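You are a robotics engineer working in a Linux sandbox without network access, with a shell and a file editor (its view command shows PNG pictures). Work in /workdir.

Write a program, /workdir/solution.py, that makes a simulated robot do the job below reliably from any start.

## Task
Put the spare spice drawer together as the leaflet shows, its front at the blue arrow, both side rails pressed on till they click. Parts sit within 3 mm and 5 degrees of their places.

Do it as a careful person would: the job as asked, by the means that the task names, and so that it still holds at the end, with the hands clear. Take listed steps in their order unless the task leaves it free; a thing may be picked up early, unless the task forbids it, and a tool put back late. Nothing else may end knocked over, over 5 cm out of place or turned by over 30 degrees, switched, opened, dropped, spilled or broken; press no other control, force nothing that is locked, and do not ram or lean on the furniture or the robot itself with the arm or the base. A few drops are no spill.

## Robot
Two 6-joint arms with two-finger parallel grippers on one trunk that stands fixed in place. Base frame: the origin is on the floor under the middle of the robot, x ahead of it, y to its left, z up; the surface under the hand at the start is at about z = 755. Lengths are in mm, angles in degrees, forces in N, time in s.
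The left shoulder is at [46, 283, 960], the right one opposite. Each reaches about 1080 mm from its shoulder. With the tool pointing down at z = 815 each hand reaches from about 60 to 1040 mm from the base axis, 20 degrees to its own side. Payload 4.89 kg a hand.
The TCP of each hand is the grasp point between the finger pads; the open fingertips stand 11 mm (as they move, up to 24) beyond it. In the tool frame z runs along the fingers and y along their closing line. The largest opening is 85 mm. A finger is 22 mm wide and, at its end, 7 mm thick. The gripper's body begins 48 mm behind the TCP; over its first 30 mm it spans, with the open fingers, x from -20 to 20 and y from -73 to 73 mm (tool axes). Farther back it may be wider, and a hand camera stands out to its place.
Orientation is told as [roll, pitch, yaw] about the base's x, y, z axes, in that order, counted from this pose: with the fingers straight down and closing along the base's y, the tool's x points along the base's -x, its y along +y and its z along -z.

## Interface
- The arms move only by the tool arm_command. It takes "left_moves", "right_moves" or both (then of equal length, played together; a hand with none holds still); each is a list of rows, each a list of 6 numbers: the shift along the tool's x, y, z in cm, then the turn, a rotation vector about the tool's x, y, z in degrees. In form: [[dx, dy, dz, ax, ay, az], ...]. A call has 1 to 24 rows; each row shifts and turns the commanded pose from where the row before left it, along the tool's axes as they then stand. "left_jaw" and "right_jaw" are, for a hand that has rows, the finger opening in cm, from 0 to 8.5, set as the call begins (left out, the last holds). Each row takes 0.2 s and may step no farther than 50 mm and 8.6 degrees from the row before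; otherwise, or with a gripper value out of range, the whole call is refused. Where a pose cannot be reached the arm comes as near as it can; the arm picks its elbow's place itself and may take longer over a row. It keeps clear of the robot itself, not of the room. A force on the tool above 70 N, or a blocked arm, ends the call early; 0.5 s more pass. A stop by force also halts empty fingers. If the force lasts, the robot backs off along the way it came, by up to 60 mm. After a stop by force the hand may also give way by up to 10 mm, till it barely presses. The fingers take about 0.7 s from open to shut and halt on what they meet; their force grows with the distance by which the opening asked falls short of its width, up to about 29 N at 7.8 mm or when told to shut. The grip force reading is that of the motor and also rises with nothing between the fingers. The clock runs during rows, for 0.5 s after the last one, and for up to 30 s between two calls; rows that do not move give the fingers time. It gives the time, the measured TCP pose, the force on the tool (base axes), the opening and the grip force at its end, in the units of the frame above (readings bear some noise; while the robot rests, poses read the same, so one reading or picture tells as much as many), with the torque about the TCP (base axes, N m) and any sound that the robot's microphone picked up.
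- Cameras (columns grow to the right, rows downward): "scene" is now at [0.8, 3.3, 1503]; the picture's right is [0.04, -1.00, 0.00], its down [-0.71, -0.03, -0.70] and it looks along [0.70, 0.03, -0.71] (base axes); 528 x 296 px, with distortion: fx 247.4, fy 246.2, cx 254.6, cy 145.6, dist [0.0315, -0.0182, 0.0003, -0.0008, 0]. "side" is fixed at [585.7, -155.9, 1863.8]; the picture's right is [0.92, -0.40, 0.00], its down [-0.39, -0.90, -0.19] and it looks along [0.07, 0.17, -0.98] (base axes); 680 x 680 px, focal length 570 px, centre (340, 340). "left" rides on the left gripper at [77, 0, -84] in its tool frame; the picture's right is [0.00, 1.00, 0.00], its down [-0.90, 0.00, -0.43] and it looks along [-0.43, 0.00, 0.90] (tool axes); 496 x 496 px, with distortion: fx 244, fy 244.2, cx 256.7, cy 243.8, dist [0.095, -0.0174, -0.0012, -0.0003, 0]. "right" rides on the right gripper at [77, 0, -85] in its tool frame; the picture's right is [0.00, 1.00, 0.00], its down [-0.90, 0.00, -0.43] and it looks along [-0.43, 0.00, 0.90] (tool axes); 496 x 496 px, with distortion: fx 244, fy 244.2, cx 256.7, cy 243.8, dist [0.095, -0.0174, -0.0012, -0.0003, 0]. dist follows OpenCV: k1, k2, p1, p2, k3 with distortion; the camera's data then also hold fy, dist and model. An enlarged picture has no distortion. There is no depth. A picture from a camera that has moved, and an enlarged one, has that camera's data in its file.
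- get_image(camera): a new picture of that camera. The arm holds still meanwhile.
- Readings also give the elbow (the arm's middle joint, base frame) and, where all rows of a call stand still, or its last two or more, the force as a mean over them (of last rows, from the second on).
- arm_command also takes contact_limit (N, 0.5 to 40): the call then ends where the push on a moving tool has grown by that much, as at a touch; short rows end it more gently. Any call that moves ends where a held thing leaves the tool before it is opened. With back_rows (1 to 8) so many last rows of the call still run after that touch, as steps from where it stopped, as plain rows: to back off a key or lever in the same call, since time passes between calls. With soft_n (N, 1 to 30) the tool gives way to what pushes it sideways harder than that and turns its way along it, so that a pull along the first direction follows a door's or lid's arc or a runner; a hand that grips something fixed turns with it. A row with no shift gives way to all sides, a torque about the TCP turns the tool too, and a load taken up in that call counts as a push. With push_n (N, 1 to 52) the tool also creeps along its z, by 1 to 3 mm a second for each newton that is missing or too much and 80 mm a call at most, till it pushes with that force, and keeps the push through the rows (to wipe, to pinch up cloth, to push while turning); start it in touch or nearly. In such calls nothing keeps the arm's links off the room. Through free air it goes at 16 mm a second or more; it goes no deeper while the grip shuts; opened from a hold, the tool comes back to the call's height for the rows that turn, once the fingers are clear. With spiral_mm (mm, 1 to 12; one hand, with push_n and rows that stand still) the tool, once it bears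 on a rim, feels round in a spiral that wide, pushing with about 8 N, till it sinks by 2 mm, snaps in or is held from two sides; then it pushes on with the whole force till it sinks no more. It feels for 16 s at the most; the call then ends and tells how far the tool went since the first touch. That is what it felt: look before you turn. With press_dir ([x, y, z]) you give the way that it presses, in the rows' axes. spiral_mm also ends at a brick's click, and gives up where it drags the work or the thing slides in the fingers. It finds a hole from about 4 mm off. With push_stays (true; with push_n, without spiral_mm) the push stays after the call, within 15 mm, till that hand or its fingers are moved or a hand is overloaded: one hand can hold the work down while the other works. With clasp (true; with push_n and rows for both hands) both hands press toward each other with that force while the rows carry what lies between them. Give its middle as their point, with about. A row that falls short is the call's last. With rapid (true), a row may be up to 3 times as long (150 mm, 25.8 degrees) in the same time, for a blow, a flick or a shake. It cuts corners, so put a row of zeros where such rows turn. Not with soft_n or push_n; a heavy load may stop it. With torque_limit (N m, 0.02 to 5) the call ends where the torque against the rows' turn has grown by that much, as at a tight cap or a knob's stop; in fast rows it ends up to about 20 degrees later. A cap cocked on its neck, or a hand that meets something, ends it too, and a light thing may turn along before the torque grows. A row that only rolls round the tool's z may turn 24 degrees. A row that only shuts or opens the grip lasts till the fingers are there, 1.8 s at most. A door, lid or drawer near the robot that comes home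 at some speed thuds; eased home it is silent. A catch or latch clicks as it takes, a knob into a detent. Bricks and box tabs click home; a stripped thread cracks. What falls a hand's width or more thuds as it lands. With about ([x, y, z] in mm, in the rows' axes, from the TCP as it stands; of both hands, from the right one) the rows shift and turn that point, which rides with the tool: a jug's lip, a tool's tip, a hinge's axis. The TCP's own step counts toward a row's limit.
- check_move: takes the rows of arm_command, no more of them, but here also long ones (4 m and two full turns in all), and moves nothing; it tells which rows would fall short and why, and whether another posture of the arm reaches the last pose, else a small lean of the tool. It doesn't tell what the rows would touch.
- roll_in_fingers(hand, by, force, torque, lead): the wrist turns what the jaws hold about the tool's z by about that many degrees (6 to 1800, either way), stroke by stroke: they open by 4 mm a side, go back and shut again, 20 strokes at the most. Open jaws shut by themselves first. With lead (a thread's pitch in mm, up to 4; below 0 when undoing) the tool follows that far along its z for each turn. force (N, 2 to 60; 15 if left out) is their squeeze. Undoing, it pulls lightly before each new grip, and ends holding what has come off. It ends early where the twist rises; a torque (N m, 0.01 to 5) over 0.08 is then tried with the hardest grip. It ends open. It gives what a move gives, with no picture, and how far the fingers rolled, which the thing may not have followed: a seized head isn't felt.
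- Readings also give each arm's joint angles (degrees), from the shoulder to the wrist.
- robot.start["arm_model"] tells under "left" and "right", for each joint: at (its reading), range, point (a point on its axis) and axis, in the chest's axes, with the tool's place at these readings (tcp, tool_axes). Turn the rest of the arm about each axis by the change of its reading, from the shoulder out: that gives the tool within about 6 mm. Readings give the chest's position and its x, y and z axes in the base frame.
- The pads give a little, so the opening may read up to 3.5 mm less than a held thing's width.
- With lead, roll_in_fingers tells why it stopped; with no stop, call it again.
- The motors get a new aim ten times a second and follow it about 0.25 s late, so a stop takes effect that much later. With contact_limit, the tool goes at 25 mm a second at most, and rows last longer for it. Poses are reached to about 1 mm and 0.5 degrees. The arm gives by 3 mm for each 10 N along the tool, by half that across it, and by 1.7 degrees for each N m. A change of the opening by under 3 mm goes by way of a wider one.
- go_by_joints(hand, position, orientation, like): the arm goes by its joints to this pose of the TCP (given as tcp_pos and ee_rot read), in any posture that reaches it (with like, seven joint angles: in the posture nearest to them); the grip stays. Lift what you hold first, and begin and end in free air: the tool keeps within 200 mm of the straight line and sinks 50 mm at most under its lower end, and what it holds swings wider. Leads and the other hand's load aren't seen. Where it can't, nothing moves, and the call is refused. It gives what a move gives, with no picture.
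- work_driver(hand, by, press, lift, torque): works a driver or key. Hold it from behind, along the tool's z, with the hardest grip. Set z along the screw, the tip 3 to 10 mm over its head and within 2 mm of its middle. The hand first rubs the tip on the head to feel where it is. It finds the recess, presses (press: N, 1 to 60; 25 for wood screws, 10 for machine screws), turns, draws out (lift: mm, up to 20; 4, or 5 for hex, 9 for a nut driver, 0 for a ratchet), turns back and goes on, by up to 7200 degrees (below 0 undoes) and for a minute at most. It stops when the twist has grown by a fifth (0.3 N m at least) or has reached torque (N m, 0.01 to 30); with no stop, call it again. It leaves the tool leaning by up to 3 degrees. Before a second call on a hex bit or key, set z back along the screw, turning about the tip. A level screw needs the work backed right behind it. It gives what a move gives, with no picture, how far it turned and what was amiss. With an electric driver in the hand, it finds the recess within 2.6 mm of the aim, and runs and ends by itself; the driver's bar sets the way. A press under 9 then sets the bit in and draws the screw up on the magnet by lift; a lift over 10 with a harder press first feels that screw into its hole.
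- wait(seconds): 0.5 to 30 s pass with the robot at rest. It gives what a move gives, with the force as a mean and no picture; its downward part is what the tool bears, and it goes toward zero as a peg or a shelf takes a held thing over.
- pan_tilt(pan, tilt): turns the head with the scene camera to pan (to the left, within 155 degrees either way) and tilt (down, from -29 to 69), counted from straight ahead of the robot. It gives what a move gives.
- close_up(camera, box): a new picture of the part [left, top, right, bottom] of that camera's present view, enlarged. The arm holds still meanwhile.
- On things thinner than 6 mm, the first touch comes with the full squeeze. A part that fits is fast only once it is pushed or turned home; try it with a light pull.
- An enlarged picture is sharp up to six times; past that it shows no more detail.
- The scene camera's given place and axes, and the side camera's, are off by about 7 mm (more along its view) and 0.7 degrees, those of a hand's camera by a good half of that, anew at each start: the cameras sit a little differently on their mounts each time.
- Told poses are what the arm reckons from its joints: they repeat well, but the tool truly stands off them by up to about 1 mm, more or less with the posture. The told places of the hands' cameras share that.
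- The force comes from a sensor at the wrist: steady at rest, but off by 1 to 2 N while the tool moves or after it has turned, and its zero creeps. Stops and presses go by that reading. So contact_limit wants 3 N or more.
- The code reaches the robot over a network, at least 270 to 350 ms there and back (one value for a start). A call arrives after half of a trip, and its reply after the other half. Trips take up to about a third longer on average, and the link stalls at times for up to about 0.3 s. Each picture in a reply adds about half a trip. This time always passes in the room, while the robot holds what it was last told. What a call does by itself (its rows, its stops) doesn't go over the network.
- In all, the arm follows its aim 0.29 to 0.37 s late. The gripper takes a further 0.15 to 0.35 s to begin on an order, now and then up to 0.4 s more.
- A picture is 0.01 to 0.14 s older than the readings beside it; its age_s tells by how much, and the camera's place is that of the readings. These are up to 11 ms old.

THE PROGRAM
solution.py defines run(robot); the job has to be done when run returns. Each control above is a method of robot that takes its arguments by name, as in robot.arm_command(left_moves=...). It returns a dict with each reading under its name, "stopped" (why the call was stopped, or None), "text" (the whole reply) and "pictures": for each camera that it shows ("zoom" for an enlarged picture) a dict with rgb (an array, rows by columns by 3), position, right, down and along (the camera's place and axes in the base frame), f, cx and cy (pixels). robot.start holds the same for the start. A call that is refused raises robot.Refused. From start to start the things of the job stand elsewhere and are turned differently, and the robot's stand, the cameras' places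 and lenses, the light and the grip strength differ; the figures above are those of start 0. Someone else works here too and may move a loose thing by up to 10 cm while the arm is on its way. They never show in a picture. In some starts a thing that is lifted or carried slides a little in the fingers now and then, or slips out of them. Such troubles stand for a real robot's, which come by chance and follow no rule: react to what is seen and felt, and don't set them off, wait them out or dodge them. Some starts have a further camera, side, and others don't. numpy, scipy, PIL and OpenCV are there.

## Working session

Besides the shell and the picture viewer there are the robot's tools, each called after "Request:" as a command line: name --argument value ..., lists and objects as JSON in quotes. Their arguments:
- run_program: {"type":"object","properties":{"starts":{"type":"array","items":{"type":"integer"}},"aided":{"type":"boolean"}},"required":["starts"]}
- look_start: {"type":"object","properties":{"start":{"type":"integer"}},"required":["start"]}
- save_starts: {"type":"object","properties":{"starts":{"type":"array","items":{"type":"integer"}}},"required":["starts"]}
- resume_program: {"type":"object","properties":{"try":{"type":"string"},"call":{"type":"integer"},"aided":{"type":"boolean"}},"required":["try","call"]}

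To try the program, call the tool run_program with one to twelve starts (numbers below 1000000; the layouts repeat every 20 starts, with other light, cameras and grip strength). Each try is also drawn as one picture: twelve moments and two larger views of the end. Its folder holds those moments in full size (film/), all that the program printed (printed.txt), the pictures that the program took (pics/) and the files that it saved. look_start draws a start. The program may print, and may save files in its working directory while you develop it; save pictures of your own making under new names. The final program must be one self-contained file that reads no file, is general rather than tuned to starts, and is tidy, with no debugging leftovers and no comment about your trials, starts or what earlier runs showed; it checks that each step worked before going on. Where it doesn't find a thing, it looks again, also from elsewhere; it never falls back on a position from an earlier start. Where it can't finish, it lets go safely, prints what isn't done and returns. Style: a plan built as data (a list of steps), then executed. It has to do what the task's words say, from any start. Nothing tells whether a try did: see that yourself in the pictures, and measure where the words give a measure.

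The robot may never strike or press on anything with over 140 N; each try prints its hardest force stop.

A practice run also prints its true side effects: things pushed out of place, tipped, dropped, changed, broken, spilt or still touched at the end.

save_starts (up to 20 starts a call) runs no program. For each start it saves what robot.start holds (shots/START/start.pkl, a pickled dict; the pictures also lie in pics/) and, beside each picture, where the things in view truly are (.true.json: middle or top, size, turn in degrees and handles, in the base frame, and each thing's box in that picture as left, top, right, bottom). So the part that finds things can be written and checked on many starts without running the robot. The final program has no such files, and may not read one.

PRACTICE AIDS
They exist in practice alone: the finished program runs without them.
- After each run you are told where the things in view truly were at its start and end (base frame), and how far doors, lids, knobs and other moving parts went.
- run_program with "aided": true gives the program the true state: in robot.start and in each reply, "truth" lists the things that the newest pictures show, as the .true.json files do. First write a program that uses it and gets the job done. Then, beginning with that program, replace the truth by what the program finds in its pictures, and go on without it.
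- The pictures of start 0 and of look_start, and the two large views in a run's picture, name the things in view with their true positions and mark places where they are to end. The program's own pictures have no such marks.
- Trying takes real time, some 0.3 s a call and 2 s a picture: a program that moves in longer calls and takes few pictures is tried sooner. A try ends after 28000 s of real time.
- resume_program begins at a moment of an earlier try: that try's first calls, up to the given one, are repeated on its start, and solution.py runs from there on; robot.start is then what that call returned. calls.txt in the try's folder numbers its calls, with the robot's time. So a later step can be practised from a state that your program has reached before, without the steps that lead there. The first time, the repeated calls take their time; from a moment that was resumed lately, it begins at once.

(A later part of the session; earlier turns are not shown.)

```bash
cd /workdir && cat src/e_job.py
```

```text
# ---------------------------------------------------------------------------------- the plan

# A grip: the point of the part between the pads, the part's width there, how far the fingertips
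# reach beyond that point, and the directions in which the fingers point and close.
Grip = namedtuple("Grip", "point width bite approach closing", defaults=(-Z, X))
# A kind of part: its model, its grips, and whether it is the same when turned end for end.
Kind = namedtuple("Kind", "shape grips reversible")
# A step: which part, its rack and place there, what it goes on and where, how far it slides down,
# and the force that presses it home.
Step = namedtuple("Step", "name kind rack slot host seat travel press")

BACK = Kind(back_shape(), [Grip((-2.5, 0, 40), 13, 14)] + [Grip((0, 26 * s, 44), 8, 14) for s in SIDES], False)
FRONT = Kind(front_shape(), [Grip((-19, 0, 69), 16, 13)], False)
LENGTHWISE = Kind(lengthwise_shape(), [Grip((0, y, 33), 5, 13) for y in (0, -21, 21)], True)
CROSS = Kind(cross_shape(), [Grip((0, y, 33), 5, 13) for y in (-22, 22, -40, 40)], True)
RAIL = Kind(rail_shape(), [Grip((0, y, 0), 12, 11) for y in (0, -25, 25)], True)
HANDLE = Kind(handle_shape(), [Grip((0, y, 0), 12, 14) for y in (0, -25, 25)], False)
CLIP = Kind(clip_shape(), [Grip((0, 0, 13), 23, 9)], False)

PLAN = [
    Step("back panel", BACK, "panel rack", pose(110, 0, 6), "base", pose(90, 0, 8), 50, 0),
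    Step("drawer front", FRONT, "fittings rack", pose(114.4, 0, 11), "base", pose(-90, 0, 8), 55, 0),
    Step("lengthwise divider", LENGTHWISE, "panel rack", pose(55, 0, 6), "base", pose(0, 0, 8, yaw=90), 58, 0),
    Step("rear cross divider", CROSS, "panel rack", pose(-110, 0, 6), "base", pose(43, 0, 8), 50, 0),
    Step("middle cross divider", CROSS, "panel rack", pose(-55, 0, 6), "base", pose(0, 0, 8), 50, 0),
    Step("front cross divider", CROSS, "panel rack", pose(0, 0, 6), "base", pose(-43, 0, 8), 50, 0),
    Step("left side rail", RAIL, "fittings rack", pose(-65, 0, 37), "base", pose(0, 104, 78, yaw=90), 9, 40),
    Step("right side rail", RAIL, "fittings rack", pose(-115, 0, 37), "base", pose(0, -104, 78, yaw=90), 9, 40),
    Step("bar handle", HANDLE, "fittings rack", pose(-7.8, 0, 37, pitch=-4.3), "drawer front", pose(-58.1, 0, 68), 27, 0),
    Step("label clip", CLIP, None, None, "drawer front", pose(-19, 0, 64), 22, 0),
]
BLUE_ARROW = np.array([-64.0, -48.0, 8.0])      # on the base's floor, next to the front

# ---------------------------------------------------------------------------------- the workplace

ON_TABLE = np.array([1, 1, 0, 0, 0, 1.0])
ANY_WAY = np.ones(6)


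def spheres_of(bodies):
    return (np.vstack([apply(b.world, b.shape.spheres[0]) for b in bodies]),
            np.concatenate([b.shape.spheres[1] for b in bodies]))


class Workplace:
    """The robot and what it knows of the things on the table."""

    def __init__(self, robot):
        self.robot = robot
        self.arms = [Arm(robot, "left"), Arm(robot, "right")]
        head = told_pose(robot.start["pictures"]["scene"])
        self.head = Camera(robot, "scene", Frame(head, anchor=head), (6, 6, 10, 0.7, 0.7, 0.7))
        self.table = 755.0
        shapes = {"base": base_shape(), "panel rack": panel_rack_shape(),
                  "fittings rack": fittings_rack_shape(), "leaflet": leaflet_shape()}
        shapes.update({step.name: step.kind.shape for step in PLAN})
        self.things = {name: Body(name, shape) for name, shape in shapes.items()}
        self.base = self.things["base"]

    @property
    def scene(self):
        """The things whose poses are known."""
        return [t for t in self.things.values() if all(f.local is not None for f in t.chain())]

    def other(self, arm):
        return self.arms[arm is self.arms[0]]

    # ---- keeping clear

    def clearance(self, movers, but=()):
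        """The least gap between the movers and the table or the things on it."""
        centres, radii = spheres_of(movers)
        gaps = [thing.clearance(centres, radii) for thing in self.scene if thing not in but]
        return min(gaps + [(centres[:, 2] - radii).min() - self.table])

    def apart(self, movers, others):
        centres, radii = spheres_of(movers)
        return min(body.clearance(centres, radii) for body in others)

    def loaded(self, arm, T, opening=None):
        """The arm's bodies at T with the part that it holds."""
        load = [Body("load", arm.held.shape, T @ arm.held.local)] if arm.held else []
        return arm.bodies(T, opening) + load

    def way(self, arm, goal, opening, obstacles):
        """Poses from the arm's aim to goal that keep clear of everything, or None."""
        start, step = arm.aim, 30 if arm.held else 45

        def room(T):
            movers = self.loaded(arm, T, opening)
            return min(self.clearance(movers, [arm.held]), self.apart(movers, obstacles) - 15 if obstacles else 99)

        def lifted(T, z):
            return shifted(T, Z * max(0, z - T[2, 3]))

        ends = [(T, min(room(T), 20) - 1) for T in (start, goal)]
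        if ends[1][1] < -1:
            return None
        level = max(start[2, 3], goal[2, 3])
        routes = [[goal]] + [[lifted(start, z), lifted(goal, z), goal] for z in level + np.array([0, 25, 50, 80, 140])]
        routes += [[lifted(start, z), arm.rest, lifted(goal, z), goal] for z in self.table + np.array([120, 250])]
        for route in routes:
            poses = [start]
            for T in route:
                if max(gap(poses[-1], T)) > 0.01:
                    poses += arm.swing(poses[-1], T, step)
            checks = (T for a, b in zip(poses, poses[1:]) for T in straight(a, b, 16))
            if all(arm.posture(T).spare > -6
                   and room(T) >= min(min(20, least + gap(end, T)[0] / 5) for end, least in ends) for T in checks):
                return poses[1:]
        return None

    def travel(self, arm, goal, jaw=None):
        """Takes the hand to goal through free air; the other arm makes way if need be."""
        other = self.other(arm)
        opening = max(arm.width, jaw or 0)
        poses = self.way(arm, goal, opening, other.bodies())
        if poses is None and gap(other.aim, other.rest)[0] > 5:
            aside = self.way(other, other.rest, other.width, arm.bodies())
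            if aside:
                other.move(aside)
                poses = self.way(arm, goal, opening, other.bodies())
        if poses is None:
            raise Trouble("the %s arm finds no clear way" % arm.name)
        arm.move(poses, jaw=jaw, pause=2)

    def viewpoint(self, arm, target, heading, dip, distance, avoid=()):
        """A clear pose from which the hand's camera looks at target, about as wished."""
        obstacles = list(avoid) or self.other(arm).bodies(self.other(arm).rest)
        changes = sorted(itertools.product((0, -20, 20, -40, 40, -70, 70), (0, 15, -12, 30, -30), (0, 60, 130, 220)),
                         key=lambda c: abs(c[0]) + 1.5 * abs(c[1]) + c[2] / 3)
        for turn, steeper, farther in changes:
            sight = pose(pitch=dip + steeper, yaw=heading + turn)
            T = sight @ pose(pitch=-78) @ TOOL_DOWN
            T[:3, 3] = target - sight[:3, 0] * (distance + farther) - T[:3, :3] @ arm.camera.offset[:3, 3]
            if arm.posture(T).spare > 5:
                movers = self.loaded(arm, T, 85)
                if self.clearance(movers, [arm.held]) > 30 and self.apart(movers, obstacles) > 55:
                    return T
        raise Trouble("the %s hand finds no place to look from" % arm.name)

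    # ---- seeing

    def shoot(self, cameras, points, margin=15):
        views = []
        for camera in cameras:
            blinds = [b for arm in self.arms for b in arm.bodies()[:2 if camera is arm.camera else 3]]
            views.append(camera.shoot(points, blinds, margin))
        return [view for view in views if view]

    def balance(self, view):
        """Takes the camera's white from the table."""
        points = grid_poses(np.arange(550, 900, 12), np.arange(-450, 500, 12), [0], pose(z=self.table))[:, :3, 3]
        tones = view.tones_at(points[view.sees(points, self.scene)])
        if len(tones) > 20:
            view.camera.white = np.median(tones[tones[:, 2] >= np.percentile(tones[:, 2], 30)], 0)

    def find_on_table(self, body, views, guesses, slack):
        body.local = guesses[0]
        poses, scores = search(body, views, self.scene, guesses, slack, ON_TABLE, 40)
        body.local = poses[0]
        note("table", body, views, self.scene, scores[:3])
        return scores[0]

    def survey(self):
        """Finds the base, the racks and the leaflet roughly, with the head's camera."""
        for arm in self.arms:
            high = shifted(arm.aim, Z * max(0, arm.rest[2, 3] - arm.aim[2, 3]))
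            arm.move(straight(arm.aim, high, 45) + arm.swing(high, arm.rest, 45), jaw=85)
        area = np.array(list(itertools.product((420, 1050), (-560, 620), (self.table, self.table + 120))))
        views = self.shoot([self.head], area)
        self.balance(views[0])
        for step in PLAN:
            if step.rack:
                self.things[step.name].local, self.things[step.name].parent = step.slot, self.things[step.rack]
        flat, xs = pose(z=self.table), np.arange(460, 930, 20)
        for name, ys in (("panel rack", np.arange(60, 560, 20)), ("fittings rack", np.arange(-540, -60, 20))):
            self.find_on_table(self.things[name], views, grid_poses(xs, ys, np.arange(-50, 51, 10), flat), 12)
        self.find_on_table(self.base, views, grid_poses(xs, np.arange(-200, 260, 20), np.arange(-90, 90, 10), flat), 12)
        leaning = pose(z=self.table + 5, pitch=30)
        guesses = grid_poses(xs + 180, np.arange(-100, 460, 20), np.arange(-18, 19, 6), leaning)
        self.find_on_table(self.things["leaflet"], views, guesses, 12)

    def calibrate(self):
        """Works out how the cameras truly sit from several looks at the base, and which end is its front."""
        base, views = self.base, []
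        rough = base.local

        def look(camera):
            view = self.shoot([camera], base.corners, 35)[0]
            self.balance(view)
            guesses = poses_around(rough, (12, 12, 3, 0, 0, 2), 1500)
            base.local = search(base, [view], self.scene, guesses, 5, np.array([1, 1, 1, 0.1, 0.1, 1]))[0][0]
            fit([view], [base], self.scene, {base: (20, 20, 20, 1, 1, 3)}, (2, 1.5, 1, 0.5))
            note("calib", base, [view], self.scene, match([view], base, self.scene))
            view.stand = Frame(rough @ inv(base.local) @ view.stand.local, anchor=view.stand.anchor)
            base.local = rough
            views.append(view)

        look(self.head)
        for arm in self.arms:
            for heading, dip in ((15, 50), (-20, 88), (-75, 48)):
                self.travel(arm, self.viewpoint(arm, base.middle, heading * arm.side, dip, 330))
                look(arm.camera)
        spreads = {base: (30, 30, 2, 0.03, 0.03, 5)}
        spreads.update({view.stand: STAND_SPREAD for view in views})
        spreads.update({view.camera.mount: view.camera.spread for view in views})
        fit(views, [base], self.scene, spreads)
        self.table = base.local[2, 3]
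        blue = [sum(view.is_colour("blue", view.tones_at(apply(T, [BLUE_ARROW]))).sum() for view in views)
                for T in (base.local, base.local @ pose(yaw=180))]
        if blue[1] > blue[0]:
            base.local = base.local @ pose(yaw=180)
        note("calibrated", base, views, self.scene, blue, match(views, base, self.scene),
             *[to_twist(c.mount.local) for c in self.cameras])

    @property
    def cameras(self):
        return [arm.camera for arm in self.arms] + [self.head]

    def settle(self, body, views, spread, freedom=ANY_WAY, count=600):
        """Looks for the body around its last pose and fits it to the views; tells how well it matches."""
        slack = np.clip(max(spread[:3]) / 2, 2, 9)
        poses, _ = search(body, views, self.scene, poses_around(body.world, spread, count), slack, freedom)
        results = []
        for T in [body.world] + list(poses[:2]):
            body.put(T, body.parent)
            fit(views, [body], self.scene, {body: 3 * freedom + 0.02}, (1.2, 0.6))
            results.append((match(views, body, self.scene), body.local))
        found, body.local = max(results, key=lambda r: r[0].share + r[0].weakest / 3)
        note("settle", body, views, self.scene, *[r[0] for r in results])
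        return found

    def refine(self, views, spreads):
        """Fits bodies together with the poses of the cameras that see them."""
        stands = {view.stand: STAND_SPREAD for view in views}
        fit(views, list(spreads), self.scene, {**spreads, **stands}, (0.8, 0.35))

    def inspect_rack(self, arm, rack):
        self.travel(arm, self.viewpoint(arm, rack.middle, 0, 72, 380))
        views = self.shoot([arm.camera], rack.corners, 70)
        self.settle(rack, views, (10, 10, 0, 0, 0, 3), ON_TABLE)
        self.travel(arm, arm.rest)
        views += self.shoot([arm.camera, self.head], rack.corners, 70)
        for step in PLAN:
            if step.rack == rack.name:
                part = self.things[step.name]
                if not good(self.settle(part, views, (2, 4, 1, 0.5, 2, 1))):
                    self.settle(part, views, (18, 18, 6, 2, 6, 12), count=8000)

    def find_clip(self):
        clip = self.things["label clip"]
        area = np.array(list(itertools.product((420, 1050), (-560, 620), (self.table, self.table + 120))))
        view = self.shoot([self.head], area)[0]
        count, labels, stats, middles = cv2.connectedComponentsWithStats(view.is_colour("red", view.tones).astype(np.uint8))
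        spots = []
        for stat, middle in zip(stats[1:], middles[1:]):
            ray = view.rays(middle)[0]
            depth = (self.table + 15 - view.eye[2]) / ray[2]
            size = stat[4] * (depth / view.f) ** 2
            if 200 < size < 2500:
                spots.append((view.eye + ray * depth, size))
        note("spots", None, [], [], *[np.r_[s[0], s[1]] for s in spots])
        for spot, size in sorted(spots, key=lambda s: norm(s[0] - self.base.middle)):
            views = self.shoot(self.cameras, spot[None], 60)
            steps = np.arange(-12, 13, 4)
            self.find_on_table(clip, views, grid_poses(spot[0] + steps, spot[1] + steps, np.arange(0, 360, 12), pose(z=self.table)), 4)
            self.settle(clip, views, (2, 2, 0, 0, 0, 4), ON_TABLE)
            return


def good(found):
    return found.share > 0.45 and found.weakest > 0.15


# ---------------------------------------------------------------------------------- the work

# A hold: the arm, the tool's pose in the part's frame, the part's width and the opening before it.
Hold = namedtuple("Hold", "arm tool width opening")
HOVER = 7       # a part is lined up so far above its first touch


def tool_poses(grip, leans):
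    """The tool's poses in the part's frame for a grip, with the lean about the closing line of each."""
    for flip, lean in itertools.product(SIDES, leans):
        T = axes_pose(grip.point, grip.approach, flip * np.cross(grip.closing, grip.approach)) @ pose(pitch=lean)
        bite = (grip.bite - 8 * abs(np.sin(np.radians(lean)))) / np.cos(np.radians(lean))
        yield T @ pose(z=bite - fingertip(grip.width)), lean


class Assembly(Workplace):
    def seats(self, step):
        seat = self.things[step.host].world @ step.seat
        return [seat, seat @ pose(yaw=180)] if step.kind.reversible else [seat]

    def seat(self, step):
        """The part's seat, the way round that is nearer to its pose."""
        return min(self.seats(step), key=lambda seat: gap(seat, self.things[step.name].world)[1])

    def reachable(self, arm, T, part, openings, rise):
        """The reach to spare if the hand can work at T and rise from there, else None."""
        spare = min(arm.posture(pose).spare for pose in (T, shifted(T, Z * rise)))
        if spare > 0 and all(self.clearance(arm.bodies(T, opening), [part]) > 1.5 for opening in openings):
            return spare
        return None

    def choose_hold(self, step):
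        part, options = self.things[step.name], []
        for arm, (rank, grip), seat in itertools.product(self.arms, enumerate(step.kind.grips), self.seats(step)):
            for tool, lean in tool_poses(grip, (0, -12, 12, -24, 24, -34, 34)):
                ends = [arm.posture(shifted(T @ tool, Z * 70)) for T in (part.world, seat)]
                cost = (abs(lean) + abs(grip.point[1]) / 2 + sum(abs(e.roll) for e in ends) / 25
                        + 30 * (part.middle[1] * arm.side < -60) + sum(max(0, 40 - e.spare) for e in ends) / 4)
                options.append((cost, Hold(arm, tool, grip.width, grip.width + 16), seat))
        for cost, hold, seat in sorted(options, key=lambda o: o[0]):
            if (self.reachable(hold.arm, part.world @ hold.tool, part, (hold.width, hold.opening), 70)
                    and self.reachable(hold.arm, seat @ hold.tool, part, (hold.width, hold.width + 8), step.travel + 30)):
                note("hold", None, [], [], hold.arm.name, cost, to_twist(hold.tool))
                return hold, seat
        raise Trouble("no grip serves")

    def take(self, step, hold, seat):
        part, arm = self.things[step.name], hold.arm
        other = self.other(arm)
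        busy = [b for T in (part.world, seat) for rise in (0, 110) for b in arm.bodies(shifted(T @ hold.tool, Z * rise), 30)]
        watch = self.viewpoint(other, seat[:3, 3] + Z * 40, -70 * other.side, 42, 340, busy)
        self.travel(arm, shifted(part.world @ hold.tool, Z * 60), jaw=max(hold.opening, 30))
        self.travel(other, watch, jaw=85)
        views = self.shoot(self.cameras, part.corners, 20)
        if not good(self.settle(part, views, (2, 3, 1, 0.5, 2, 1))):
            raise Trouble("not where it was")
        self.refine(views, {part: (3,) * 6})
        grip = arm.told @ inv(arm.tool.world) @ part.world @ hold.tool
        above = shifted(grip, Z * 35)
        arm.move(straight(arm.aim, above), jaw=hold.opening)
        arm.move(straight(above, grip), contact_limit=8)
        arm.set_jaw(0)
        if not -4.5 < arm.width - hold.width < 2:
            raise Trouble("width")
        part.local, part.parent, arm.held = inv(hold.tool), arm.tool, part
        arm.move(straight(arm.aim, shifted(arm.aim, Z * 30), 8), pause=0)

    def line_up(self, arm, step, seat):
        part, host = self.things[step.name], self.things[step.host]
        lift = pose(z=step.travel + HOVER)
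        self.travel(arm, shifted(seat @ lift @ inv(part.local), Z * 12))
        for attempt in range(4):
            views = self.shoot(self.cameras, np.r_[part.corners, apply(seat, part.shape.corners)], 25)
            if attempt == 0:
                self.settle(self.base, views, (2, 2, 0, 0, 0, 1), ON_TABLE)
                self.settle(part, views, (1, 4, 4, 4, 1, 0.5), count=1500)
            spreads = {host: (0.5, 0.5, 0.2, 0.1, 0.5, 0.3), self.base: (2, 2, 0.1, 0.02, 0.02, 1), part: (2,) * 6}
            self.refine(views, spreads)
            seat = self.seat(step)
            off = apply(inv(seat @ lift) @ part.world, part.shape.corners) - part.shape.corners
            note("line", part, views, self.scene, match(views, part, self.scene), match(views, self.base, self.scene),
                 to_twist(inv(seat @ lift) @ part.world), to_twist(self.base.local))
            if abs(off[:, :2]).max() < 1.0 and abs(off[:, 2]).max() < 2.5:
                return
            arm.move(straight(arm.aim, arm.aim @ inv(arm.tool.world) @ seat @ lift @ inv(part.local), 8), pause=2)

    def push_home(self, arm, step):
        part = self.things[step.name]
        depth = (part.world[2, 3] - self.seat(step)[2, 3])
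        floor = arm.told[2, 3] - depth
        arm.follow(straight(arm.aim, shifted(arm.aim, -Z * (depth + 1)), 4), contact_limit=8)
        note("pushed", None, [], [], arm.told[2, 3] - floor)
        if step.press:
            arm.follow([], pause=10, push_n=step.press, spiral_mm=3, press_dir=list(-arm.aim[2, :3]))
            note("pressed", None, [], [], arm.told[2, 3] - floor)
        if arm.told[2, 3] - floor > 2:
            raise Trouble("does not go down")

    def let_go(self, arm, step):
        part = arm.held
        arm.held = None
        part.put(part.world, self.things[step.host])
        arm.set_jaw(arm.width + 10)
        arm.move(straight(arm.aim, shifted(arm.aim, Z * 55), 15), pause=2)
        views = self.shoot(self.cameras, part.corners, 25)
        self.refine(views, {self.base: (2, 2, 0.1, 0.02, 0.02, 1)})
        part.put(self.seat(step), part.parent)
        self.settle(part, views, (1, 1, 2, 1, 1, 0.5))
        note("seated", None, [], [], to_twist(inv(self.seat(step)) @ part.world))

    def carry_out(self, step):
        hold, seat = self.choose_hold(step)
        self.take(step, hold, seat)
        self.line_up(hold.arm, step, seat)
        self.push_home(hold.arm, step)
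        self.let_go(hold.arm, step)


def run(robot):
    job = Assembly(robot)
    job.survey()
    job.calibrate()
    for arm, rack in zip(job.arms, ("panel rack", "fittings rack")):
        job.inspect_rack(arm, job.things[rack])
    job.find_clip()
    for step in PLAN:
        job.carry_out(step)
    for arm in job.arms:
        job.travel(arm, arm.rest)
```

```bash
cd /workdir && cut -c1-260 runs/008_start0/log.txt | head -130
```

```text
  c1 t3 L n10 {'jaw': 8.5} [450.0, 520.1, 1060.0] [0.1, -0.2, 0.0] F [0.0, 0.2, 0.0] w 85.30
  c2 t6 R n10 {'jaw': 8.5} [449.7, -520.0, 1060.0] [0.0, 0.1, 0.0] F [0.3, 0.5, 0.0] w 85.30
#1 12s table panel rack [714.63 345.93 755.00 0.00 0.00 -4.03] [0.18 0.18 0.17]
#2 15s table fittings rack [688.22 -337.15 755.00 0.00 0.00 -9.85] [0.27 0.26 0.26]
#3 17s table base [718.74 35.30 755.00 0.00 0.00 -10.87] [0.43 0.42 0.42]
#4 19s table leaflet [899.95 224.33 760.00 -0.00 30.00 -2.92] [0.48 0.48 0.48]
#5 29s calib base [705.98 33.63 770.07 0.94 -0.06 -9.48] M(0.74 0.67)
  c5 t23 L n18  [617.8, 9.0, 998.4] [0.1, -27.8, 14.9] F [-1.1, 1.5, 1.8] w 85.30
#6 40s calib base [709.04 36.94 757.45 0.12 -0.13 -8.55] M(0.83 0.74)
  c7 t29 L n12  [718.8, 36.9, 1023.0] [0.0, -1.9, -20.2] F [-1.4, -0.8, -0.6] w 85.30
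#7 48s calib base [712.95 36.14 756.88 0.22 -0.20 -8.61] M(0.82 0.74)
  c9 t36 L n17  [690.4, 144.6, 994.8] [0.0, -30.0, -74.6] F [-2.9, -0.8, -3.1] w 85.30
#8 56s calib base [715.00 33.14 757.21 -0.11 -0.07 -8.54] M(0.82 0.72)
  c11 t43 L n20  [449.8, 519.7, 1059.7] [0.0, -0.2, -0.2] F [0.4, -1.1, 0.0] w 85.30
  c12 t48 R n18  [618.7, 63.1, 997.0] [0.1, -27.9, -15.0] F [0.2, 1.5, -2.1] w 85.30
#9 69s calib base [705.22 38.61 755.53 0.03 0.00 -8.37] M(0.79 0.65)
  c14 t54 R n13  [718.7, 35.3, 1021.2] [0.1, -1.9, 19.9] F [0.3, 0.5, 0.1] w 85.30
#10 77s calib base [702.73 35.34 757.87 0.25 0.13 -8.36] M(0.78 0.71)
  c16 t61 R n16  [689.3, -71.9, 993.5] [0.0, -29.9, 75.0] F [1.1, 2.1, -0.1] w 85.30
#11 86s calib base [704.01 29.12 754.99 0.11 -0.27 -8.36] M(0.80 0.69)
#12 88s calibrated base [709.66 32.58 755.79 0.02 -0.00 -8.94] [np.int64(7), np.int64(0)] M(0.80 0.74) [-3.03 -0.98 0.51 0.14 -0.34 0.19] [-3.02 3.76 4.13 0.02 -0.42 0.41] [-2.98 3.02 12.62 -0.25 0.22 -0.99]
  c18 t68 L n9  [682.2, 347.0, 1047.0] [-0.2, -6.1, 0.0] F [-0.9, -0.1, 0.1] w 85.30
#13 97s settle panel rack [698.43 336.80 755.00 -0.00 0.00 -3.26] M(0.13 0.01) M(0.88 0.89) M(0.88 0.90)
  c20 t73 L n9  [450.6, 519.8, 1059.5] [0.0, -0.1, 0.0] F [-0.2, -0.2, 0.2] w 85.30
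#14 106s settle back panel [110.71 0.20 6.12 0.75 -0.15 0.52] M(0.82 0.58) M(0.81 0.58) M(0.81 0.58)
#15 107s settle lengthwise divider [56.12 0.10 6.13 0.28 -0.66 0.08] M(0.76 0.64) M(0.77 0.64) M(0.77 0.64)
#16 109s settle rear cross divider [-108.96 0.37 6.41 0.18 -0.73 0.08] M(0.79 0.68) M(0.79 0.68) M(0.79 0.68)
#17 111s settle middle cross divider [-54.32 0.35 6.40 0.05 -0.37 0.00] M(0.80 0.64) M(0.68 0.27) M(0.70 0.32)
#18 113s settle front cross divider [1.07 0.12 5.99 0.39 -0.64 0.14] M(0.80 0.65) M(0.80 0.65) M(0.80 0.66)
  c23 t88 R n15  [656.8, -336.7, 1062.3] [0.2, -6.2, 0.0] F [0.0, 1.1, -0.5] w 85.30
#19 127s settle fittings rack [684.70 -332.36 755.00 -0.00 -0.00 -8.75] M(0.28 0.13) M(0.83 0.77) M(0.83 0.77)
  c25 t93 R n9  [449.3, -519.8, 1059.6] [0.0, 0.0, 0.1] F [0.2, 0.7, 0.1] w 85.30
#20 138s settle drawer front [115.04 0.62 11.55 0.57 -0.42 0.18] M(0.74 0.66) M(0.74 0.66) M(0.74 0.66)
#21 139s settle left side rail [-64.55 0.65 35.73 -0.07 0.67 -0.01] M(0.78 0.66) M(0.76 0.60) M(0.77 0.67)
#22 141s settle right side rail [-114.83 0.69 35.96 -0.10 -0.42 0.00] M(0.76 0.62) M(0.76 0.62) M(0.76 0.63)
#23 144s settle bar handle [-7.52 0.15 36.31 -0.49 -3.85 -0.36] M(0.56 0.36) M(0.53 0.40) M(0.57 0.39)
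#24 153s spots [1546.00 -952.01 770.79 845.79] [1326.21 -931.54 770.79 2126.16] [1326.51 -1010.31 770.79 2262.83] [1108.19 83.15 770.79 200.55] [964.69 -260.58 770.79 728.85]
#25 157s table label clip [962.31 -260.89 755.79 0.00 0.00 35.10] [0.26 0.24 0.24]
#26 158s settle label clip [962.79 -260.86 755.79 0.00 -0.00 34.90] M(0.67 0.49) M(0.66 0.48) M(0.66 0.48)
#27 158s hold left 7.02 [-2.50 0.00 50.49 127.28 127.28 0.00]
  c31 t114 L n22 {'jaw': 3.0} [806.3, 330.4, 871.1] [0.0, 0.7, -92.8] F [-3.5, -2.5, -4.0] w 29.50
  c32 t119 R n16 {'jaw': 8.5} [750.5, -112.5, 1006.8] [0.1, -36.0, 70.0] F [0.4, 2.3, -0.9] w 85.30
#28 175s settle back panel [110.16 0.44 5.58 -0.03 0.34 -0.08] M(0.74 0.61) M(0.74 0.61) M(0.74 0.61)
  c36 t125 L n3 {'jaw': 2.9} [807.0, 331.7, 846.9] [0.1, 0.2, -93.2] F [-2.9, -2.3, -3.3] w 29.50
  c37 t128 L n3 {'contact_limit': 8} [806.9, 331.8, 811.8] [0.1, 0.2, -93.2] F [0.1, 0.3, -0.2] w 29.50
  c38 t130 L n4 {'jaw': 0.0} [806.6, 331.8, 811.8] [0.0, 0.2, -93.3] F [-1.2, 0.0, -0.2] w 13.00
  c39 t131 L n4  [807.1, 331.6, 841.5] [0.1, 0.2, -93.2] F [-0.4, 0.8, -1.5] w 13.00
  c40 t136 L n17  [797.1, 19.2, 883.1] [0.2, -0.2, -98.7] F [-0.3, 0.2, -1.1] w 13.00
#29 200s settle base [710.15 32.22 755.80 0.00 -0.01 -8.83] M(0.75 0.72) M(0.75 0.72) M(0.55 0.33)
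#30 203s settle back panel [-0.79 3.62 49.78 179.62 0.00 90.02] M(0.76 0.51) M(0.76 0.51) M(0.76 0.51)
#31 203s line back panel [-1.66 3.76 49.23 179.76 -0.01 89.88] M(0.81 0.62) M(0.80 0.75) [1.62 -0.81 12.80 -0.53 -0.18 0.31] [710.03 32.31 755.80 0.01 -0.01 -8.91]
  c44 t146 L n4  [795.2, 20.2, 870.8] [0.1, 0.3, -99.2] F [-0.1, -0.1, -0.8] w 13.00
#32 215s line back panel [-2.21 3.97 49.45 179.78 0.05 89.80] M(0.79 0.60) M(0.80 0.73) [-0.44 0.15 0.39 0.01 -0.14 -0.14] [710.08 32.21 755.79 0.02 -0.01 -8.90]
  c48 t152 L n16 {'contact_limit': 8} [795.6, 20.6, 813.7] [0.1, 0.3, -99.2] F [-0.7, -0.1, 2.5] w 13.00
#33 222s pushed 0.29
  c49 t154 L n4 {'jaw': 2.3} [795.4, 20.5, 812.0] [0.0, 0.7, -99.2] F [0.0, 0.1, 0.0] w 23.00
  c50 t156 L n6  [795.5, 20.7, 867.4] [0.0, 0.7, -99.2] F [0.6, 0.3, -0.7] w 23.00
#34 231s settle back panel [89.88 0.49 7.95 0.06 -0.00 -0.06] M(0.86 0.77) M(0.86 0.77) M(0.86 0.77)
#35 231s seated [-0.12 0.49 -0.05 0.06 -0.00 -0.06]
#36 231s hold right 5.50 [-19.00 0.00 80.45 127.28 -127.28 0.00]
  c54 t164 R n11 {'jaw': 3.2} [779.0, -347.1, 906.7] [-0.5, -0.6, 81.5] F [1.6, 1.4, 1.1] w 32.40
  c55 t168 L n11 {'jaw': 8.5} [574.3, 180.1, 1007.3] [-0.1, -36.2, -69.7] F [-0.2, 1.7, 0.4] w 85.30
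#37 247s settle drawer front [115.79 0.75 10.70 0.18 -0.30 -0.10] M(0.65 0.59) M(0.66 0.59) M(0.65 0.58)
  c59 t173 R n2 {'jaw': 3.2} [779.5, -347.0, 882.9] [-0.2, 0.0, 81.5] F [1.5, 0.9, 1.7] w 32.40
  c60 t176 R n3 {'contact_limit': 8} [779.4, -346.6, 847.0] [-0.1, 0.0, 81.5] F [-0.1, 0.4, 0.5] w 32.40
  c61 t178 R n4 {'jaw': 0.0} [779.4, -346.6, 847.2] [-0.2, -0.1, 81.5] F [0.0, 0.0, 0.0] w 15.80
  c62 t180 R n4  [779.6, -346.8, 877.5] [-0.1, 0.0, 81.5] F [0.0, 0.0, -4.2] w 15.80
  c63 t186 R n21  [602.6, 49.7, 919.0] [0.1, -0.3, 81.0] F [-0.1, 0.4, -3.4] w 15.80
#38 271s settle base [710.14 32.81 755.79 0.05 -0.02 -8.89] M(0.70 0.58) M(0.70 0.58) M(0.70 0.58)
#39 273s settle drawer front [0.10 -19.59 80.38 179.97 -0.03 -89.91] M(0.79 0.65) M(0.79 0.65) M(0.79 0.65)
#40 274s line drawer front [0.30 -19.54 80.04 179.86 -0.03 -89.94] M(0.84 0.71) M(0.73 0.60) [0.62 0.09 12.76 0.10 0.16 -0.19] [710.27 32.98 755.79 0.05 -0.02 -8.91]
  c67 t195 R n4  [601.6, 49.4, 905.4] [0.1, -0.3, 81.0] F [0.0, 0.2, -3.2] w 15.80
#41 287s line drawer front [0.27 -19.10 79.87 179.88 -0.08 -90.01] M(0.86 0.74) M(0.76 0.68) [-0.50 -0.10 -0.53 0.14 0.19 -0.12] [710.25 32.98 755.78 0.05 -0.02 -8.91]
  c71 t201 R n17 {'contact_limit': 8} [601.9, 49.5, 842.9] [0.1, -0.3, 81.0] F [0.2, 0.2, -2.9] w 15.80
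#42 293s pushed -1.03
  c72 t204 R n4 {'jaw': 2.6} [602.1, 49.6, 843.5] [0.1, 0.1, 81.3] F [0.0, 0.0, 0.2] w 25.60
  c73 t206 R n6  [601.9, 49.5, 898.2] [-0.1, 0.0, 81.3] F [0.1, 0.2, -0.3] w 25.60
#43 304s settle drawer front [-89.23 0.06 6.16 0.08 -1.08 -0.00] M(0.78 0.63) M(0.78 0.63) M(0.78 0.63)
#44 304s seated [0.77 0.06 -1.84 0.08 -1.08 -0.00]
#45 304s hold left 3.79 [0.00 0.00 44.41 127.28 -127.28 0.00]
  c77 t218 L n24 {'jaw': 3.0} [734.5, 317.1, 880.9] [-3.0, 2.8, 69.8] F [5.1, 3.9, 6.0] w 30.20
  c78 t220 L n5 {'jaw': 3.0} [754.9, 334.9, 865.4] [-0.6, -0.3, 86.6] F [4.9, 3.9, 6.9] w 30.20
  c79 t221 L n2  [753.8, 333.7, 865.4] [-0.6, -0.3, 87.1] F [5.1, 4.2, 7.0] w 30.20
  c80 t224 R n9 {'jaw': 8.5} [662.4, -98.2, 1006.6] [0.1, -36.1, 70.0] F [-1.1, 1.7, -1.8] w 85.30
#46 323s settle lengthwise divider [54.89 0.01 6.38 0.19 0.14 0.03] M(0.82 0.52) M(0.82 0.52) M(0.81 0.52)
  c84 t230 L n3 {'jaw': 2.1} [752.9, 332.6, 839.7] [-0.2, -0.3, 87.1] F [5.2, 3.6, 6.8] w 20.50
  c85 t233 L n3 {'contact_limit': 8} [753.2, 332.8, 805.6] [-0.2, -0.3, 87.1] F [-0.5, 0.2, -0.2] w 20.50
  c86 t235 L n4 {'jaw': 0.0} [753.3, 332.8, 805.7] [-0.2, -0.3, 87.1] F [-0.3, -0.2, 0.1] w 5.00
  c87 t237 L n4  [753.1, 332.6, 835.0] [-0.1, -0.3, 87.1] F [0.0, 0.7, -0.7] w 5.00
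  c88 t243 L n24  [713.1, 46.8, 909.4] [-0.1, -0.1, -4.4] F [-2.1, -1.5, -4.2] w 4.70
  c89 t245 L n4  [711.1, 33.6, 884.4] [0.0, -0.1, -8.4] F [-3.5, -2.1, -4.1] w 4.70
#47 355s settle base [710.08 32.30 755.79 0.02 -0.02 -8.94] M(0.75 0.67) M(0.75 0.67) M(0.75 0.67)
#48 357s settle lengthwise divider [-0.94 -0.04 43.31 179.50 -0.46 -90.18] M(0.85 0.73) M(0.85 0.73) M(0.85 0.74)
#49 358s line lengthwise divider [-1.36 -0.20 43.34 179.61 -0.39 -90.10] M(0.86 0.75) M(0.78 0.72) [-1.55 2.21 11.97 -0.31 0.32 0.60] [710.02 32.50 755.80 0.02 -0.03 -8.91]
  c93 t255 L n4  [708.7, 32.4, 872.2] [0.0, -0.1, -8.9] F [-2.5, -1.6, -3.9] w 4.70
  c94 t257 L n2  [707.4, 32.2, 873.1] [-0.5, -0.7, -9.5] F [-2.9, -2.2, -4.2] w 4.70
#50 376s line lengthwise divider [-1.41 0.29 42.98 179.64 -0.45 -90.14] M(0.85 0.73) M(0.80 0.75) [0.65 -0.75 1.09 0.33 -0.10 -0.49] [710.04 32.76 755.80 0.02 -0.03 -8.90]
  c98 t260 L n3  [708.5, 32.1, 872.1] [-0.6, -0.2, -9.5] F [-2.7, -2.2, -4.2] w 4.70
#51 383s line lengthwise divider [-1.49 0.21 43.20 179.61 -0.45 -90.11] M(0.87 0.73) M(0.80 0.75) [0.52 0.10 -0.06 -0.18 -0.22 -0.50] [710.04 32.69 755.79 0.03 -0.02 -8.89]
  c102 t264 L n3  [708.5, 33.2, 871.9] [-0.1, -0.1, -9.0] F [-3.0, -1.6, -4.1] w 4.70
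#52 391s line lengthwise divider [-1.63 0.08 42.90 179.58 -0.41 -90.12] M(0.86 0.71) M(0.80 0.75) [-0.73 -0.03 -0.10 -0.31 0.25 0.02] [710.00 32.71 755.79 0.03 -0.02 -8.89]
  c106 t271 L n18 {'contact_limit': 8} [708.5, 32.9, 807.6] [0.0, -0.5, -9.0] F [-0.2, 0.2, 2.8] w 4.70
#53 401s pushed 0.60
  c107 t273 L n4 {'jaw': 1.5} [708.4, 32.9, 805.5] [0.0, -0.5, -9.0] F [-0.2, 0.1, 0.0] w 14.80
  c108 t275 L n6  [708.3, 32.8, 860.7] [0.0, -0.5, -9.0] F [0.2, 0.1, -0.1] w 14.80
#54 414s settle lengthwise divider [0.11 0.42 7.63 0.10 0.12 -89.87] M(0.90 0.84) M(0.90 0.84) M(0.90 0.84)
#55 414s seated [-0.42 0.11 -0.37 0.10 0.12 0.13]
#56 414s hold left 17.22 [0.00 22.00 44.41 127.28 -127.28 0.00]
  c112 t287 L n24 {'jaw': 3.0} [591.5, 365.3, 863.3] [-1.0, 0.3, 86.5] F [2.4, 2.1, 3.3] w 29.90
  c113 t288 L n2  [591.3, 365.2, 865.1] [-0.6, -0.2, 86.9] F [2.7, 2.4, 2.7] w 29.90
  c114 t290 R n3 {'jaw': 8.5} [704.5, -105.1, 1006.4] [0.1, -36.1, 70.0] F [-1.0, 1.9, -2.1] w 85.30
#57 432s settle rear cross divider [-110.08 0.08 6.60 -0.16 0.24 -0.01] M(0.91 0.75) M(0.91 0.76) M(0.91 0.75)
  c118 t296 L n2 {'jaw': 2.1} [590.1, 365.3, 840.9] [0.3, -0.1, 86.9] F [2.5, 2.4, 3.6] w 20.90
  c119 t298 L n3 {'contact_limit': 8} [590.5, 365.3, 805.6] [0.3, -0.1, 86.9] F [0.2, -0.1, 0.4] w 20.90
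  c120 t300 L n4 {'jaw': 0.0} [590.4, 365.3, 805.7] [0.3, -0.2, 86.9] F [0.2, -0.3, 0.1] w 4.70
  c121 t302 L n4  [590.4, 365.1, 835.5] [0.3, -0.1, 86.9] F [0.1, -0.5, -0.2] w 4.70
  c122 t309 L n24  [660.4, 207.8, 926.4] [0.3, 0.3, 3.2] F [-1.9, -2.1, -3.7] w 4.70
  c123 t315 L n24  [743.3, 20.3, 924.7] [-0.1, 0.4, -91.2] F [-5.1, -4.1, -7.1] w 4.70
  c124 t317 L n6  [749.9, 4.8, 876.1] [0.0, 0.3, -98.6] F [-4.7, -4.1, -7.5] w 4.70
#58 466s settle base [709.97 32.31 755.82 -0.01 -0.02 -8.80] M(0.65 0.57) M(0.65 0.57) M(0.65 0.57)
#59 468s settle rear cross divider [22.40 1.14 44.16 -179.96 -0.15 -89.85] M(0.87 0.74) M(0.87 0.74) M(0.87 0.74)
#60 469s line rear cross divider [21.43 1.31 43.73 179.89 -0.28 -90.02] M(0.89 0.75) M(0.78 0.71) [-1.68 -1.37 11.36 -0.37 0.25 0.30] [709.97 32.30 755.82 -0.00 -0.02 -8.91]
  c128 t327 L n4  [748.3, 3.6, 864.5] [0.0, -0.2, -99.0] F [-4.7, -3.8, -7.5] w 4.70
  c129 t329 L n2  [746.9, 3.7, 865.9] [-0.5, -0.3, -99.5] F [-4.9, -3.8, -7.4] w 4.70
#61 484s line rear cross divider [21.39 1.52 43.50 179.95 -0.31 -90.00] M(0.91 0.76) M(0.77 0.71) [1.20 0.61 1.13 0.29 -0.23 -0.59] [710.18 32.23 755.82 0.00 -0.03 -8.91]
  c133 t332 L n3  [748.9, 3.8, 864.7] [-0.1, 0.3, -99.0] F [-4.6, -4.1, -7.5] w 4.70
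#62 491s line rear cross divider [21.08 1.28 43.49 179.95 -0.29 -90.03] M(0.90 0.75) M(0.77 0.71) [-0.61 -0.13 0.45 -0.30 0.16 -0.08] [710.14 32.15 755.81 0.01 -0.03 -8.91]
  c137 t339 L n16 {'contact_limit': 8} [748.7, 3.5, 807.6] [-0.1, 0.0, -99.0] F [-1.0, 0.7, 2.8] w 4.70
#63 497s pushed 0.35
  c138 t341 L n4 {'jaw': 1.5} [748.5, 3.7, 806.1] [-0.1, 0.0, -99.0] F [-0.2, -0.5, -0.2] w 14.80
```

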